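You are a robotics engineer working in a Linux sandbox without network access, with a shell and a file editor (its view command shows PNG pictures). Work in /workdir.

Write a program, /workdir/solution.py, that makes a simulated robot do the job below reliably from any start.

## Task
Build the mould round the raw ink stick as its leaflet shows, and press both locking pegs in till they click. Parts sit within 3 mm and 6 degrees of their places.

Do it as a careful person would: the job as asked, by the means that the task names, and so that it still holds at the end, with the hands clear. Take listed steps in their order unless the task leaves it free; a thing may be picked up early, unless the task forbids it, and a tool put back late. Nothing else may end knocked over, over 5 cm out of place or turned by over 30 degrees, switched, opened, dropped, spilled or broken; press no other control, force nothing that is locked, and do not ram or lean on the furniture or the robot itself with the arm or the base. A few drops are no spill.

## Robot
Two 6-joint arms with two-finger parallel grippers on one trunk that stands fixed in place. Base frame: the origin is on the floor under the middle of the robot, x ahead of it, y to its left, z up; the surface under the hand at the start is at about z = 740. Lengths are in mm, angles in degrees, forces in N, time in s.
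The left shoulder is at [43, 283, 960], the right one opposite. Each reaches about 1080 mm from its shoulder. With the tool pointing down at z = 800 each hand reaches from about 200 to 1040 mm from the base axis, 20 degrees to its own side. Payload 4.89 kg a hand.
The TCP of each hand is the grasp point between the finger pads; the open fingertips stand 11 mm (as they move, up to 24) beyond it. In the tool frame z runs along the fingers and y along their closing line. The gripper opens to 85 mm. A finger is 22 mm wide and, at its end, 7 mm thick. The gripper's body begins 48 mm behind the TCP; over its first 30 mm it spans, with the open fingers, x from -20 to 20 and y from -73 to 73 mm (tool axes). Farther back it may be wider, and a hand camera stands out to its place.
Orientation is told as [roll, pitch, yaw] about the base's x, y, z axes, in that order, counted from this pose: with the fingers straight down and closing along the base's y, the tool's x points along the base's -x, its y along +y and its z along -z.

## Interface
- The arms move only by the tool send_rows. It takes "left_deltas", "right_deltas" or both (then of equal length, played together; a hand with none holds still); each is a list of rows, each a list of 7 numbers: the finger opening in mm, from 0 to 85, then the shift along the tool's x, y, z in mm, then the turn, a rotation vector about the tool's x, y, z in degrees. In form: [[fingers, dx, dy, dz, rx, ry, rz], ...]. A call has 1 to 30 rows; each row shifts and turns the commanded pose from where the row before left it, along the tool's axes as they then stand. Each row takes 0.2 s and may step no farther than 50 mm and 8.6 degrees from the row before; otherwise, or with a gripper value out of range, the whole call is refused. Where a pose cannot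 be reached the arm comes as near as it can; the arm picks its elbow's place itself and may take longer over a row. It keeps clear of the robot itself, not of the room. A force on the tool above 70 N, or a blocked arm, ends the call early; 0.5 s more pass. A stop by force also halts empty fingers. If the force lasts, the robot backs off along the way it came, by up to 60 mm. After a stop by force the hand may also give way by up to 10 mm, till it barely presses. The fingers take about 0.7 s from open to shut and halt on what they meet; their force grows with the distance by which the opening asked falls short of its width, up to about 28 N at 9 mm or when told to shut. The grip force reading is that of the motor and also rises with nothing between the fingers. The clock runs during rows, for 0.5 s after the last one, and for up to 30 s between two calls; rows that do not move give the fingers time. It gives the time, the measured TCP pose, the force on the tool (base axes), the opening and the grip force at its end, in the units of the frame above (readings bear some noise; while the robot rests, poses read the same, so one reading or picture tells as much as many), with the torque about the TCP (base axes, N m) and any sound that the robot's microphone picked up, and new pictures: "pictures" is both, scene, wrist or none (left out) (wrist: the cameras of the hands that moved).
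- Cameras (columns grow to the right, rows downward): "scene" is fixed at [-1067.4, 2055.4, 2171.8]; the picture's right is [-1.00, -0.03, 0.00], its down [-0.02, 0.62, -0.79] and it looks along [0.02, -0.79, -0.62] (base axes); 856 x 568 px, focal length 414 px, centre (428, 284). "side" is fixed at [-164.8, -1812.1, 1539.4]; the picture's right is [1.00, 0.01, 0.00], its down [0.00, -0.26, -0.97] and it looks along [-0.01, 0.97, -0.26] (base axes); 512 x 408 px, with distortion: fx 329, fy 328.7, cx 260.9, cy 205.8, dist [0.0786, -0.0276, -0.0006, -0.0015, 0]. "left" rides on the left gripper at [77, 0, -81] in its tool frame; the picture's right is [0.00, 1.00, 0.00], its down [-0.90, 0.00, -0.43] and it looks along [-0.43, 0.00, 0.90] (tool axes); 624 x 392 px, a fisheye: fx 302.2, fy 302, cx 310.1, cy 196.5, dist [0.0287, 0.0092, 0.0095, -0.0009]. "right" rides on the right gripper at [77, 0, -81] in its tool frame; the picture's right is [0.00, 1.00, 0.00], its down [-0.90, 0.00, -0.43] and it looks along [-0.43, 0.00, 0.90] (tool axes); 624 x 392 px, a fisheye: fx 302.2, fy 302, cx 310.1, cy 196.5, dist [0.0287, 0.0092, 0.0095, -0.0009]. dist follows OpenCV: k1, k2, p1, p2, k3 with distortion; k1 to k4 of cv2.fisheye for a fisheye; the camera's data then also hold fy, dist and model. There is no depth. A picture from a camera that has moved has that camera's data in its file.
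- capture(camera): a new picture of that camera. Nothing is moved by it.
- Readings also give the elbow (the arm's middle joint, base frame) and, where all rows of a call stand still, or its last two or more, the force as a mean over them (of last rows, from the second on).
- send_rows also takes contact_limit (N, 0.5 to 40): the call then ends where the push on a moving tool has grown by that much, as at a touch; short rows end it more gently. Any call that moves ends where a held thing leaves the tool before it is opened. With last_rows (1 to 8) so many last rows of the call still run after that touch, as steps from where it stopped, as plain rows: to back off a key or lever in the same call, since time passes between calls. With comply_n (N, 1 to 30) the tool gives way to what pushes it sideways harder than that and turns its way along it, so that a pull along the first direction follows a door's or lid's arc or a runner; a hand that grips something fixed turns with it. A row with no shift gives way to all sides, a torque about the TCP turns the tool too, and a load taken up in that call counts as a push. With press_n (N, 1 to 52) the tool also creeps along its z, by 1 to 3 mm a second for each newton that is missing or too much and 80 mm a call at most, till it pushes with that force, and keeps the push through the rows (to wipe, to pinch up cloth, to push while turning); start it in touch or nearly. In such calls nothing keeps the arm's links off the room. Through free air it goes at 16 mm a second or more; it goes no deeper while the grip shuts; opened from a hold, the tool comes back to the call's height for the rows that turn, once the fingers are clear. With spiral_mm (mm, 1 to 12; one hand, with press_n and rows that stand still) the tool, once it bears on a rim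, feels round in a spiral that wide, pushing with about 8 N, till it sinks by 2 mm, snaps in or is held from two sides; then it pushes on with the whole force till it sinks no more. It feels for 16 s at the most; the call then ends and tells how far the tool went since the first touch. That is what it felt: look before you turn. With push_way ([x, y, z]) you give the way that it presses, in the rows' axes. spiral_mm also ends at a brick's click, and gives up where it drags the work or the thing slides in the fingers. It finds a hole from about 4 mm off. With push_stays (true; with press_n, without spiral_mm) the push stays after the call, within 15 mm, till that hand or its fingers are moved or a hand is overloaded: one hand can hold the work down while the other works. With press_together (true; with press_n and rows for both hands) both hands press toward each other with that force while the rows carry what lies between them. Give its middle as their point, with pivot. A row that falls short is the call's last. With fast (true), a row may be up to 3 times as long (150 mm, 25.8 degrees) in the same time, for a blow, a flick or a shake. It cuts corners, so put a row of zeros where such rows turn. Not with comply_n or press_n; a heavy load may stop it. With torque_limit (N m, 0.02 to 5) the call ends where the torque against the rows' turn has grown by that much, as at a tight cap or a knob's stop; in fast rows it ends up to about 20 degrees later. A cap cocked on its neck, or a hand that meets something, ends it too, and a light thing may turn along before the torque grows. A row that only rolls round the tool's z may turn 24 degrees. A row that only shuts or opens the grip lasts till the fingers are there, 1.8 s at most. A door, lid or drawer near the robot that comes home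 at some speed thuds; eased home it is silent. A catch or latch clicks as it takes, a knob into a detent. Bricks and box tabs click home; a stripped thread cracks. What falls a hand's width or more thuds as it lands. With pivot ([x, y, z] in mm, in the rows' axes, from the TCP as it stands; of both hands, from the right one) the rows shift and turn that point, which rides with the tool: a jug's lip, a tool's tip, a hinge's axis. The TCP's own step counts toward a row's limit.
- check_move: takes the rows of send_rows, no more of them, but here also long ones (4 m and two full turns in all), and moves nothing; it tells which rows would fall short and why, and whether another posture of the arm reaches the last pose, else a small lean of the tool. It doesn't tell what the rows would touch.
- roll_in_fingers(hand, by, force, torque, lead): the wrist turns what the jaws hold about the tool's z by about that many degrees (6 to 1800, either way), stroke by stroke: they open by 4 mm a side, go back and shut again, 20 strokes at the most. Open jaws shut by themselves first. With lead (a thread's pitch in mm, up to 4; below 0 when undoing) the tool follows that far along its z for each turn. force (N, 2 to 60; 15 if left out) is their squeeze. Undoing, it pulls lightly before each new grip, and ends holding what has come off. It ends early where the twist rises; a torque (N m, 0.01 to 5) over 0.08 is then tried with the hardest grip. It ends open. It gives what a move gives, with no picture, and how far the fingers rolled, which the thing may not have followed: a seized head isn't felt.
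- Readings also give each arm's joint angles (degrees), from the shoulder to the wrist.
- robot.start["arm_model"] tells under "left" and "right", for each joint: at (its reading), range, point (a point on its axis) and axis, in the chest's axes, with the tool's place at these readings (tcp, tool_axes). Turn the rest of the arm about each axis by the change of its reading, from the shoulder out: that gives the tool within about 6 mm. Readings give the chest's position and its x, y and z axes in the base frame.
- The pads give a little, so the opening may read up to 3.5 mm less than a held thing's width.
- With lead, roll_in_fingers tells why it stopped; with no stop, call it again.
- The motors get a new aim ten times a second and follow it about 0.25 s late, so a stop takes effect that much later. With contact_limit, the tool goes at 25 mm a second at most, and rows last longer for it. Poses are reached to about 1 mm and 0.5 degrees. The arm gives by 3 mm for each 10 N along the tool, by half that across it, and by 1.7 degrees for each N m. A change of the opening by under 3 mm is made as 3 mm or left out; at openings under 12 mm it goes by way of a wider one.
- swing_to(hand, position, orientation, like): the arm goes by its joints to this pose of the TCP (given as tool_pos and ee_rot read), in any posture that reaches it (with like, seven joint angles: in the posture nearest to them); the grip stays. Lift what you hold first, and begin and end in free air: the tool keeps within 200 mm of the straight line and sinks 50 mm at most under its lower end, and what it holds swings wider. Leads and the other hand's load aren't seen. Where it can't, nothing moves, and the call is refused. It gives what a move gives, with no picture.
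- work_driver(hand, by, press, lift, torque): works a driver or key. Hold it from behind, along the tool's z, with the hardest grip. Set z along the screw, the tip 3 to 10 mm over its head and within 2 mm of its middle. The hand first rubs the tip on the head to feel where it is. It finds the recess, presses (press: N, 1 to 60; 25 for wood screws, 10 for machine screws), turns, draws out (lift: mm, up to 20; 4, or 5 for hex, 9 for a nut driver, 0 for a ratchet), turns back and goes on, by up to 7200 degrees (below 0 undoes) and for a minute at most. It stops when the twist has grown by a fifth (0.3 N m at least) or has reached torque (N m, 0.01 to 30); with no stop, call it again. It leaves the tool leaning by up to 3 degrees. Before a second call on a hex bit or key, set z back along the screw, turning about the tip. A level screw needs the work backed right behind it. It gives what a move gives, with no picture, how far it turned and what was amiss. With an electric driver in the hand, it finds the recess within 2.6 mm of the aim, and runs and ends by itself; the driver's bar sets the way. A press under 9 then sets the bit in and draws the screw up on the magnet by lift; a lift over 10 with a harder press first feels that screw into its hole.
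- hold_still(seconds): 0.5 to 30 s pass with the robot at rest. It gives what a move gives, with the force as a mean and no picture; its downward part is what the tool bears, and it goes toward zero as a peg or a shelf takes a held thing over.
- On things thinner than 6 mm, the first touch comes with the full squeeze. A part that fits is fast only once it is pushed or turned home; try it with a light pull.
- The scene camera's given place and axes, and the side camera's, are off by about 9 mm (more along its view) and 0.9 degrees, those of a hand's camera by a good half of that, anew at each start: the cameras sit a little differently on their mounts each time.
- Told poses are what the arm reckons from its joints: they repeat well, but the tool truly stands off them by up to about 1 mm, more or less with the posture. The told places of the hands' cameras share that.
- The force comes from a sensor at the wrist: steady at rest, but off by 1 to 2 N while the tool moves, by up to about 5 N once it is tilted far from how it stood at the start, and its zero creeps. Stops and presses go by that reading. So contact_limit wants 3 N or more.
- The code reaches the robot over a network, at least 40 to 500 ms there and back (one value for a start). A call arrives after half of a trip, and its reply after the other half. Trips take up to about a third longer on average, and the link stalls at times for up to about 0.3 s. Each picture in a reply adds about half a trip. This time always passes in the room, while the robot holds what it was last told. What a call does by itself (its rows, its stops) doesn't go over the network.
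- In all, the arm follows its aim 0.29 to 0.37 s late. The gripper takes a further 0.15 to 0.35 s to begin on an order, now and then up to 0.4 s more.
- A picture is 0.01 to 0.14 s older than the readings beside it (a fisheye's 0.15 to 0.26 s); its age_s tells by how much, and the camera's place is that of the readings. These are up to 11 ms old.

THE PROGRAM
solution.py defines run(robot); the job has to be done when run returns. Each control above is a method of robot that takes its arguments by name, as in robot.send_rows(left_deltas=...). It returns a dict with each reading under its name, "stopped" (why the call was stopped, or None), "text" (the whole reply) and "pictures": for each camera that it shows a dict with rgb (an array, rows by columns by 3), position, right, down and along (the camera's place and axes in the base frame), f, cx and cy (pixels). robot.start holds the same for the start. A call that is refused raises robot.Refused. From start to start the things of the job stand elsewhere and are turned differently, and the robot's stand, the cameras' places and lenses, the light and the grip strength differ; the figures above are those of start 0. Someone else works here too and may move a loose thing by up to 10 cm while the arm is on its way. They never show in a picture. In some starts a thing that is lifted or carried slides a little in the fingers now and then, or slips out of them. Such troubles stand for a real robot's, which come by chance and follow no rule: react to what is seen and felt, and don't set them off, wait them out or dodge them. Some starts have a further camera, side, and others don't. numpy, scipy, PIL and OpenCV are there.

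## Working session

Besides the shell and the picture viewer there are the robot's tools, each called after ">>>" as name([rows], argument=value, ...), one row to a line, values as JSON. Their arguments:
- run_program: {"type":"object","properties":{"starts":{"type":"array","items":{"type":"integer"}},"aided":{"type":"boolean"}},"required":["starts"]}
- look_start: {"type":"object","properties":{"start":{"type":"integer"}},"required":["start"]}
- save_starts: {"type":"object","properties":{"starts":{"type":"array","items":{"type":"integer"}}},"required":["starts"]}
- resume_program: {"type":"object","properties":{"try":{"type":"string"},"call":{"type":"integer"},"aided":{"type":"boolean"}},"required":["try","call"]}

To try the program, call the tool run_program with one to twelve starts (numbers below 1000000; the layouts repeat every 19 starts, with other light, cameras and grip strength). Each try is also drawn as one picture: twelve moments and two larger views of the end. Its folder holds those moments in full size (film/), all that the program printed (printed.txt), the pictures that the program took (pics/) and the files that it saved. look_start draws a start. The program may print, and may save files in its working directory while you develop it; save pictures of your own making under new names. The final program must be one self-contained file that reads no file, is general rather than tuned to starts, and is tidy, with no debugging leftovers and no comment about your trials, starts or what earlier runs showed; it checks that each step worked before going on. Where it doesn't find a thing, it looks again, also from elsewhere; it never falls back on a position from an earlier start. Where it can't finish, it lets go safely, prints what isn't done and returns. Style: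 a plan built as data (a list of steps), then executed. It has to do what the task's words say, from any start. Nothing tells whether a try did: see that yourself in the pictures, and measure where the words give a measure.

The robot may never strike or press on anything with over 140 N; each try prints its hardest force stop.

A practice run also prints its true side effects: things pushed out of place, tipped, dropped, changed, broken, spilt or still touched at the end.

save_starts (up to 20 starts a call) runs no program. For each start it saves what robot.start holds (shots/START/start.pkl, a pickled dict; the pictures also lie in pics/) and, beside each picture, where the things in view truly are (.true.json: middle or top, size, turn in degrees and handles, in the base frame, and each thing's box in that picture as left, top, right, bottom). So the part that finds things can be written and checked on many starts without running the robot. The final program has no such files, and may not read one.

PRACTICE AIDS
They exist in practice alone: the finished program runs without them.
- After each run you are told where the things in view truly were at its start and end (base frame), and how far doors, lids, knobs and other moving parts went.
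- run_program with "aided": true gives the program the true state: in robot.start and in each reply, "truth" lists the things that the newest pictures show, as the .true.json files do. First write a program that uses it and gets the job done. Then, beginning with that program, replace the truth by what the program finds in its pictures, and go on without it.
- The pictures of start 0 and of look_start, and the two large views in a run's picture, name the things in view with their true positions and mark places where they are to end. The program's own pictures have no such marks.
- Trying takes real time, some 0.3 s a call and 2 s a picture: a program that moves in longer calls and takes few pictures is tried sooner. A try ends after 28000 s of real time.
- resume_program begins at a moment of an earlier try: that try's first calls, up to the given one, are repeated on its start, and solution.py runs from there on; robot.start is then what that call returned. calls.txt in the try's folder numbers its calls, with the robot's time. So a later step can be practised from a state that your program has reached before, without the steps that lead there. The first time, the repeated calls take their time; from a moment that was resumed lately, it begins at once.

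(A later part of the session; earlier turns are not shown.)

```bash
cd /workdir && sed -n '1420,1762p' solution.py
```

```text
                        choices.append((cost - min(ease, 40) / 5 - 2 * (arm is self.arm), arm, grasp))
            dead_ends = []
            for _, arm, grasp in sorted(choices, key=lambda choice: choice[0]):
                if not moves:
                    if self.seating(arm, step, inv(grasp.pose), arm.base) is not None:
                        return arm, grasp
                elif not any(arm is tried and askew(grasp.pose, pose) < 5 for tried, pose in dead_ends):
                    if any(self.placings(arm, thing.kind, grasp.pose, grasp.width, moves - 1)):
                        return arm, grasp
                    dead_ends.append((arm, grasp.pose))
        return None

    def pick(self, step):
        """Takes up a part for this step, after a fresh look from above; returns the arm that holds it."""
        things, looked = self.find(step.kind), None
        for _ in range(6):
            for thing in things:
                if choice := self.choose_grasp(thing, step):
                    break
            else:
                self.target = things[0]
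                raise Setback(f"the fingers cannot get round the {step.kind.name}")
            arm, grasp = choice
            if thing in self.fallen or (looked and thing.is_at(looked) and arm is self.arm):
                self.take(arm, thing, grasp)
                return arm
            self.take_stock(arm, self.look_from(arm, carried(thing.pose @ grasp.pose)))
            things, looked = self.find(step.kind, near=thing.pose), thing
        raise Setback(f"the {step.kind.name} was not found where it had been seen")

    def take(self, arm, thing, grasp):
        """Comes down on a part with a last close look, lifts it, and looks at how it sits in the fingers."""
        kind, hand = thing.kind, thing.pose @ grasp.pose
        seen_from_all_sides = thing in self.fallen or any(map(thing.is_at, self.troublesome))
        way, least = way_out(hand), 0.35 if seen_from_all_sides else SEEN
        arm.asked = self.grasp_room(thing, grasp)[1]
        self.use(arm)
        self.target = thing
        self.failed_grasps.append(hand)
        self.travel(arm, moved(hand, 30 * way))
        view, others = arm.look(), self.things(arm, without=thing)
        seen = measure(view, kind, thing.pose, others, (3, 3, 0.3, 0.1, 0.1, 4))
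        if (seen.score < least or apart(seen.pose, thing.pose) > 4
                or kind is DIE and is_turned_over([view], seen, others)):
            raise Setback(f"the {kind.name} does not lie as it did")
        arm.move(moved(seen.pose @ grasp.pose, 22 * way))
        if arm.feel([-22 * way], limit=7, step=2):
            raise Setback(f"the fingers met something at the {kind.name}")
        # Jaws that snap shut would flick away a peg that slides out of an awkward grasp.
        arm.grip(grasp.width - 3 if kind is PEG and grasp.moves else SHUT)
        if not arm.holds(grasp.width) or arm.opening > grasp.width + 1.5:
            raise Setback(f"the fingers missed the {kind.name}")
        self.failed_grasps.pop()
        self.forget(thing)
        self.target = None
        offset = (inv(arm.pose) @ seen.pose)[:3, 3] - inv(grasp.pose)[:3, 3]
        arm.held, arm.span = Thing(kind, moved(inv(grasp.pose), offset * (1, 0, 1))), arm.opening
        self.bare |= cv2.dilate(footprint(apply(thing.pose, kind.shape.corners)), np.ones((21, 21), np.uint8))
        arm.move(moved(posed(arm.aim), 20 * way), step=6)
        self.measure_held(arm, arm.look())

    def drag(self, thing):
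        """Draws a part into the open, under the shut fingertips; tells whether there was a way to."""
        others = self.things(self.arm, without=thing)
        body, top = apply(raised(thing.pose, 2), thing.kind.shape.points), apply(thing.pose, thing.kind.bulk)
        while thing.distance([top])[0] < 0:
            top[2] += 1
        choices = []
        for heading in range(0, 360, 30):
            way = apply(frame(rpy=(0, 0, heading)), (35, 0, 0))
            rooms = np.array([np.min([other.distance(body + share * way) for other in others], axis=0)
                              for share in (0, 0.2, 0.5, 1)])
            if rooms.min() < min(0, rooms[0].min() - 1) or on_grid(self.outside, body + way).max() > 80:
                continue
            for pitch, yaw, aside in itertools.product((0, -20, 20), range(0, 360, 45), (0, -5, 5)):
                hand = frame(top, (0, pitch, yaw)) @ frame((aside, 0, tip_length(SHUT)))
                skin = apply(hand, gripper_skin(SHUT))
                if not (pitch and aside) and clearance(others, np.vstack([skin, skin + way / 2, skin + way])) > 2:
                    merit = rooms[-1].clip(max=40).mean() - abs(pitch) / 10 - abs(aside)
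                    choices += [(merit, (arm, hand, way)) for arm in self.arms
                                if self.ease(arm, hand, moved(hand, way), carried(hand)) > EASY]
        if thing.score < SEEN or not choices:
            return False
        arm, hand, way = best(choices)
        self.use(arm)
        arm.asked, self.target = SHUT, thing
        self.travel(arm, raised(hand, 25))
        if arm.feel([(0, 0, -31)], limit=4):
            arm.feel([(0, 0, -2.5), way - (0, 0, 2.5)], limit=20, step=2)
        return True

    def clear_round(self, thing):
        """Lays a part that hems this one in elsewhere; tells whether there was one to take."""
        for other in sorted(self.fallen + self.loose, key=thing.gap):
            if other is not thing and other.kind is not HOLDER and thing.gap(other) < 25:
                if choice := self.choose_grasp(other, self.next_step(other.kind)):
                    self.take(choice[0], other, choice[1])
                    self.set_down(self.arm)
                    self.target = thing
                    return True
        return False

    def let_go(self, arm):
        """Opens the fingers a little and draws them up, clear of what they held."""
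        thing = arm.load if arm.held and not arm.has_lost_hold else self.target
        arm.held = None
        if arm.asked == SHUT or arm.asked < arm.opening - 1:
            arm.grip(min(OPEN, max(arm.opening, 0) + 8))
        height = max(CARRY - 25, thing.top + 40 if thing else 0) - arm.aim[2]
        if height > 0:
            arm.lift(height)

    def free_table(self, arm):
        """A map of the distance to the nearest thing, known or not, and to the border of the job's area."""
        free = cv2.morphologyEx(self.bare, cv2.MORPH_CLOSE, np.ones((5, 5), np.uint8)) & (self.outside < 25)
        for thing in self.things(arm):
            free &= 1 - footprint(apply(thing.pose, thing.kind.shape.corners))
        return cv2.distanceTransform(np.pad(free, 1), cv2.DIST_L2, 3)[1:-1, 1:-1] * GRID

    def placings(self, arm, kind, grasp, span, most=3):
        """Free places for a part that is held like this, the best first, with no more than most regrasps left.

        Each is the part as it will lie, the hand's pose, and the regrasps left.
        """
        free, skin, things = self.free_table(arm), gripper_skin(min(OPEN, span + 8)), self.things(arm)
        spots = table_grid(TABLE)[::15, ::15].reshape(-1, 3)
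        spots = spots[on_grid(free, spots) > 25]
        merits = np.minimum(on_grid(free, spots), 110) - 0.2 * norm(spots - apply(arm.base, (0, 160, 0)), axis=1)
        places = [frame(spot, (0, 0, yaw)) for spot in spots[np.argsort(-merits)] for yaw in range(0, 360, 30)]
        for (to_go, resting, holding), place in itertools.product(ways_to_lay(kind, grasp, span), places):
            if to_go > most:
                break
            pose, hand = place @ resting, place @ holding
            if (on_grid(free, apply(pose, kind.shape.points)).min() > 15 and not self.trespass(hand, span)
                    and clearance(things, apply(hand, skin), floor=0) > 8
                    and self.ease(arm, hand, carried(hand)) > 1.5 * EASY):
                yield Thing(kind, pose), hand, to_go

    def set_down(self, arm):
        """Lays the held part on a free spot of the table from where it gets to its seat soonest."""
        step, planned = self.next_step(arm.held.kind), arm.held.pose
        placings = list(itertools.islice(self.placings(arm, step.kind, inv(planned), arm.span), 30))
        if not placings:
            raise Impasse(f"there is no room to lay the {step.kind.name} down")
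        thing, hand, _ = next((way for way in placings if self.choose_grasp(way[0], step, way[2])), placings[0])
        self.travel(arm, raised(hand, 35))
        self.measure_held(arm, arm.look())
        arm.move(raised(hand @ planned @ inv(arm.held.pose), 20))
        arm.feel([(0, 0, -22)], limit=5)
        self.let_go(arm)
        self.note(thing)

    def line_up(self, arm, step, nudge):
        """Brings the held part over the way in by sight; returns the hand's pose for the seat, and the base."""
        base = arm.base
        for looks in range(4):
            hand = self.seating(arm, step, arm.held.pose, base)
            if hand is None:
                return None, base
            aside = nudge @ [np.cross(hand[:3, 1], (0, 0, 1)), hand[:3, 1]]
            entry = raised(moved(hand, base[:3, :3] @ step.way_in[0] + aside), -step.drop)
            if not looks:
                self.travel(arm, raised(entry, 16))
            elif apart(entry, arm.pose) < 0.9 and askew(entry, arm.pose) < 0.5:
                break
            else:
                arm.approach(entry)
            view = arm.look()
            self.measure_held(arm, view)
            base = self.measure_base(arm, view)
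        return hand, base

    def insert(self, arm, step):
        """Lowers the held part into its seat by touch; tells whether it is held right for that."""
        for nudge in NUDGES:
            hand, base = self.line_up(arm, step, np.multiply(nudge, step.nudge))
            if hand is None:
                return False
            way = np.array([*step.way_in[1:], (0, 0, step.drop - 1.5)]) - step.way_in[0]
            arm.feel(way @ base[:3, :3].T, limit=10)
            if arm.pose[2, 3] - hand[2, 3] < (step.way_in[-1][2] - step.drop) / 4:
                return True
            arm.lift(step.way_in[0][2] + 5)
        raise Setback(f"the {step.kind.name} does not go in")

    def hover(self, step):
        """Holds the shut fingertips over a seat; returns the arm, and the hand's pose on the seated part."""
        top = np.add(step.seat, (0, 0, step.kind.half_height(seat_poses(step, np.eye(4))[0]) + tip_length(SHUT)))
        ways = [(arm, arm.base @ frame(top, (0, 0, yaw))) for arm in self.arms for yaw in (-90, 0, 180)]
        arm, hand = best((min(self.ease(arm, hand, carried(hand)), EASY) + 0.1 * (arm is self.arm), (arm, hand))
                         for arm, hand in ways)
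        self.use(arm)
        arm.asked = SHUT
        self.travel(arm, raised(hand, HOVER))
        return arm, hand

    def is_seated(self, step, thing):
        """Whether a part is in its seat. The ink stick hardly shows in its dark cavity, so there touch decides."""
        if sits(step, thing.pose, self.arm.base):
            return True
        seat = apply(self.arm.base, [step.seat])
        if (step.kind is not INK or norm(thing.pose[:3, 3] - seat) > 15
                or any(other.kind is not INK and other.distance(seat)[0] < 40 for other in self.fallen)):
            return False
        arm, hand = self.hover(step)
        touched = arm.feel([(0, 0, -HOVER - 4)], limit=3, step=0.6)
        height = arm.pose[2, 3] - hand[2, 3]
        arm.move(raised(hand, HOVER), step=8)
        return touched and height < 4.5

    # ------------------------------------------------------------ the plan's actions

    def survey(self, _):
        """Finds the base and the leaflets, calibrates both cameras, and takes stock of the parts."""
        views = {arm: [self.look_over(arm, *place) for place in SURVEY] for arm in self.arms}
        every_view = sum(views.values(), [])
        base = max(map(sight_base, every_view), key=lambda thing: thing.score)
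        for arm, place in itertools.product(self.arms, SEARCH):
            if base.score < 0.5:
                base = sight_base(self.look_over(arm, *place))
        if base.score < 0.5:
            raise Impasse("the mould's base was not found")
        self.leaflets = spot_leaflets(every_view, base.pose)
        for arm in reversed(self.arms):
            self.calibrate_camera(arm, np.r_[base.pose[:2, 3], TABLE + 35])
            for view in views[arm]:
                view.remount(arm.mount)
        self.leaflets = spot_leaflets(every_view, self.arm.base)
        for arm in self.arms:
            for view in views[arm]:
                self.take_stock(arm, view)
        corners = [apply(thing.pose, thing.kind.shape.corners) for thing in self.loose + self.mould(self.arm.base)]
        self.outside = cv2.distanceTransform(1 - footprint(np.vstack(corners)), cv2.DIST_L2, 3) * GRID

    def fit(self, step):
        """Brings a part to its seat, by way of the table where it has to be taken anew."""
        thing = next((thing for thing in self.find(step.kind) if self.is_seated(step, thing)), None)
        if thing:
            self.forget(thing)
        else:
            for _ in range(4):
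                if self.insert(self.pick(step), step):
                    break
                self.set_down(self.arm)
            else:
                raise Setback(f"the {step.kind.name} was not taken the right way")
            self.let_go(self.arm)
        arm, seat = self.arm, raised(seat_poses(step, np.eye(4))[0], step.drop * (step.kind is PEG))
        view = arm.look()
        base = self.measure_base(arm, view)
        seen = measure(view, step.kind, base @ seat, self.mould(base), (1, 1, 2, 1, 1, 2), (2, 1, 0.5, 0.5))
        self.seated[step] = Thing(step.kind, seat)
        if seen.score < GLIMPSED or not sits(step, seen.pose, base):
            self.review(self.look_round(arm.base[:3, 3]))
        if step not in self.seated:
            raise Setback(f"the {step.kind.name} did not stay in its seat")

    def press(self, step):
        """Pushes a peg home with the shut fingertips, and checks the click and the depth."""
        arm, hand = self.hover(step)
        for _ in range(2):
            arm.feel([(0, 0, -HOVER - 2)], limit=4)
            arm.feel([(0, 0, -27)], limit=38, step=0.9)
            height, clicked = arm.pose[2, 3] - hand[2, 3], "snap" in arm.heard or "click" in arm.heard
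            arm.move(raised(hand, HOVER), step=8)
            if clicked:
                break
        if not -3 < height < (3 if clicked else 1):
            raise Setback("the peg did not go home")
        for fitted, part in self.seated.items():
            if fitted.seat == step.seat:
                part.pose = seat_poses(fitted, np.eye(4))[0]

    def inspect(self, _):
        self.review(self.look_round(self.arm.base[:3, 3]))
        if len(self.seated) < sum(step.action == "fit" for step in PLAN):
            raise Setback("a part has left its seat")

    # ------------------------------------------------------------ after a setback, and at the end

    def recover(self, step):
        """Frees the hand and looks at how things lie there; a part that gave trouble twice is given room."""
        arm = self.arm
        if step.kind is None:
            return
        lost = arm.load if arm.held else self.target or Thing(step.kind, arm.pose)
        self.missing.append(lost)
        if arm.held and not arm.has_lost_hold:
            self.set_down(arm)
        else:
            self.let_go(arm)
        self.target = None
        self.hunt(lost)
        self.troublesome.append(lost)
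        for thing in self.fallen + self.loose:
            if sum(map(thing.is_at, self.troublesome)) > 1 and (self.clear_round(thing) or self.drag(thing)):
                self.troublesome = []
                self.recover(step)
                break

    def withdraw(self):
        """Lays down what is still held, if need be where it is, and takes the hand out of the way."""
        arm, mishaps = self.arm, suppress(Setback, self.arm.robot.Refused)
        with mishaps:
            if arm.held and not arm.has_lost_hold:
                self.set_down(arm)
        with mishaps:
            if arm.held and not arm.has_lost_hold:
                arm.feel([(0, 0, TABLE - arm.aim[2])], limit=5, step=3)
        with mishaps:
            self.let_go(arm)
        with mishaps:
            self.park(arm)


def execute(job, refused):
    """Works through the plan; after a setback it recovers and goes on with the first step not done."""
    patience, step, set_back = dict.fromkeys(PLAN, PATIENCE), None, False
    while to_do := [step for step in PLAN if step not in job.done]:
        step = step if set_back else to_do[0]
        if patience[step] <= 0:
            break
        try:
            if set_back:
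                job.recover(step)
            else:
                getattr(job, step.action)(step)
                job.done.add(step)
            set_back = False
        except (Setback, refused) as setback:
            print(f"{step.name}: {setback}")
            patience[step] -= PATIENCE // 3 if isinstance(setback, Impasse) else 1
            set_back = True


def run(robot):
    job = Job(robot)
    try:
        execute(job, robot.Refused)
    finally:
        job.withdraw()
    if left_over := [step.name for step in PLAN if step not in job.done]:
        print("Not done:", "; ".join(left_over))
```

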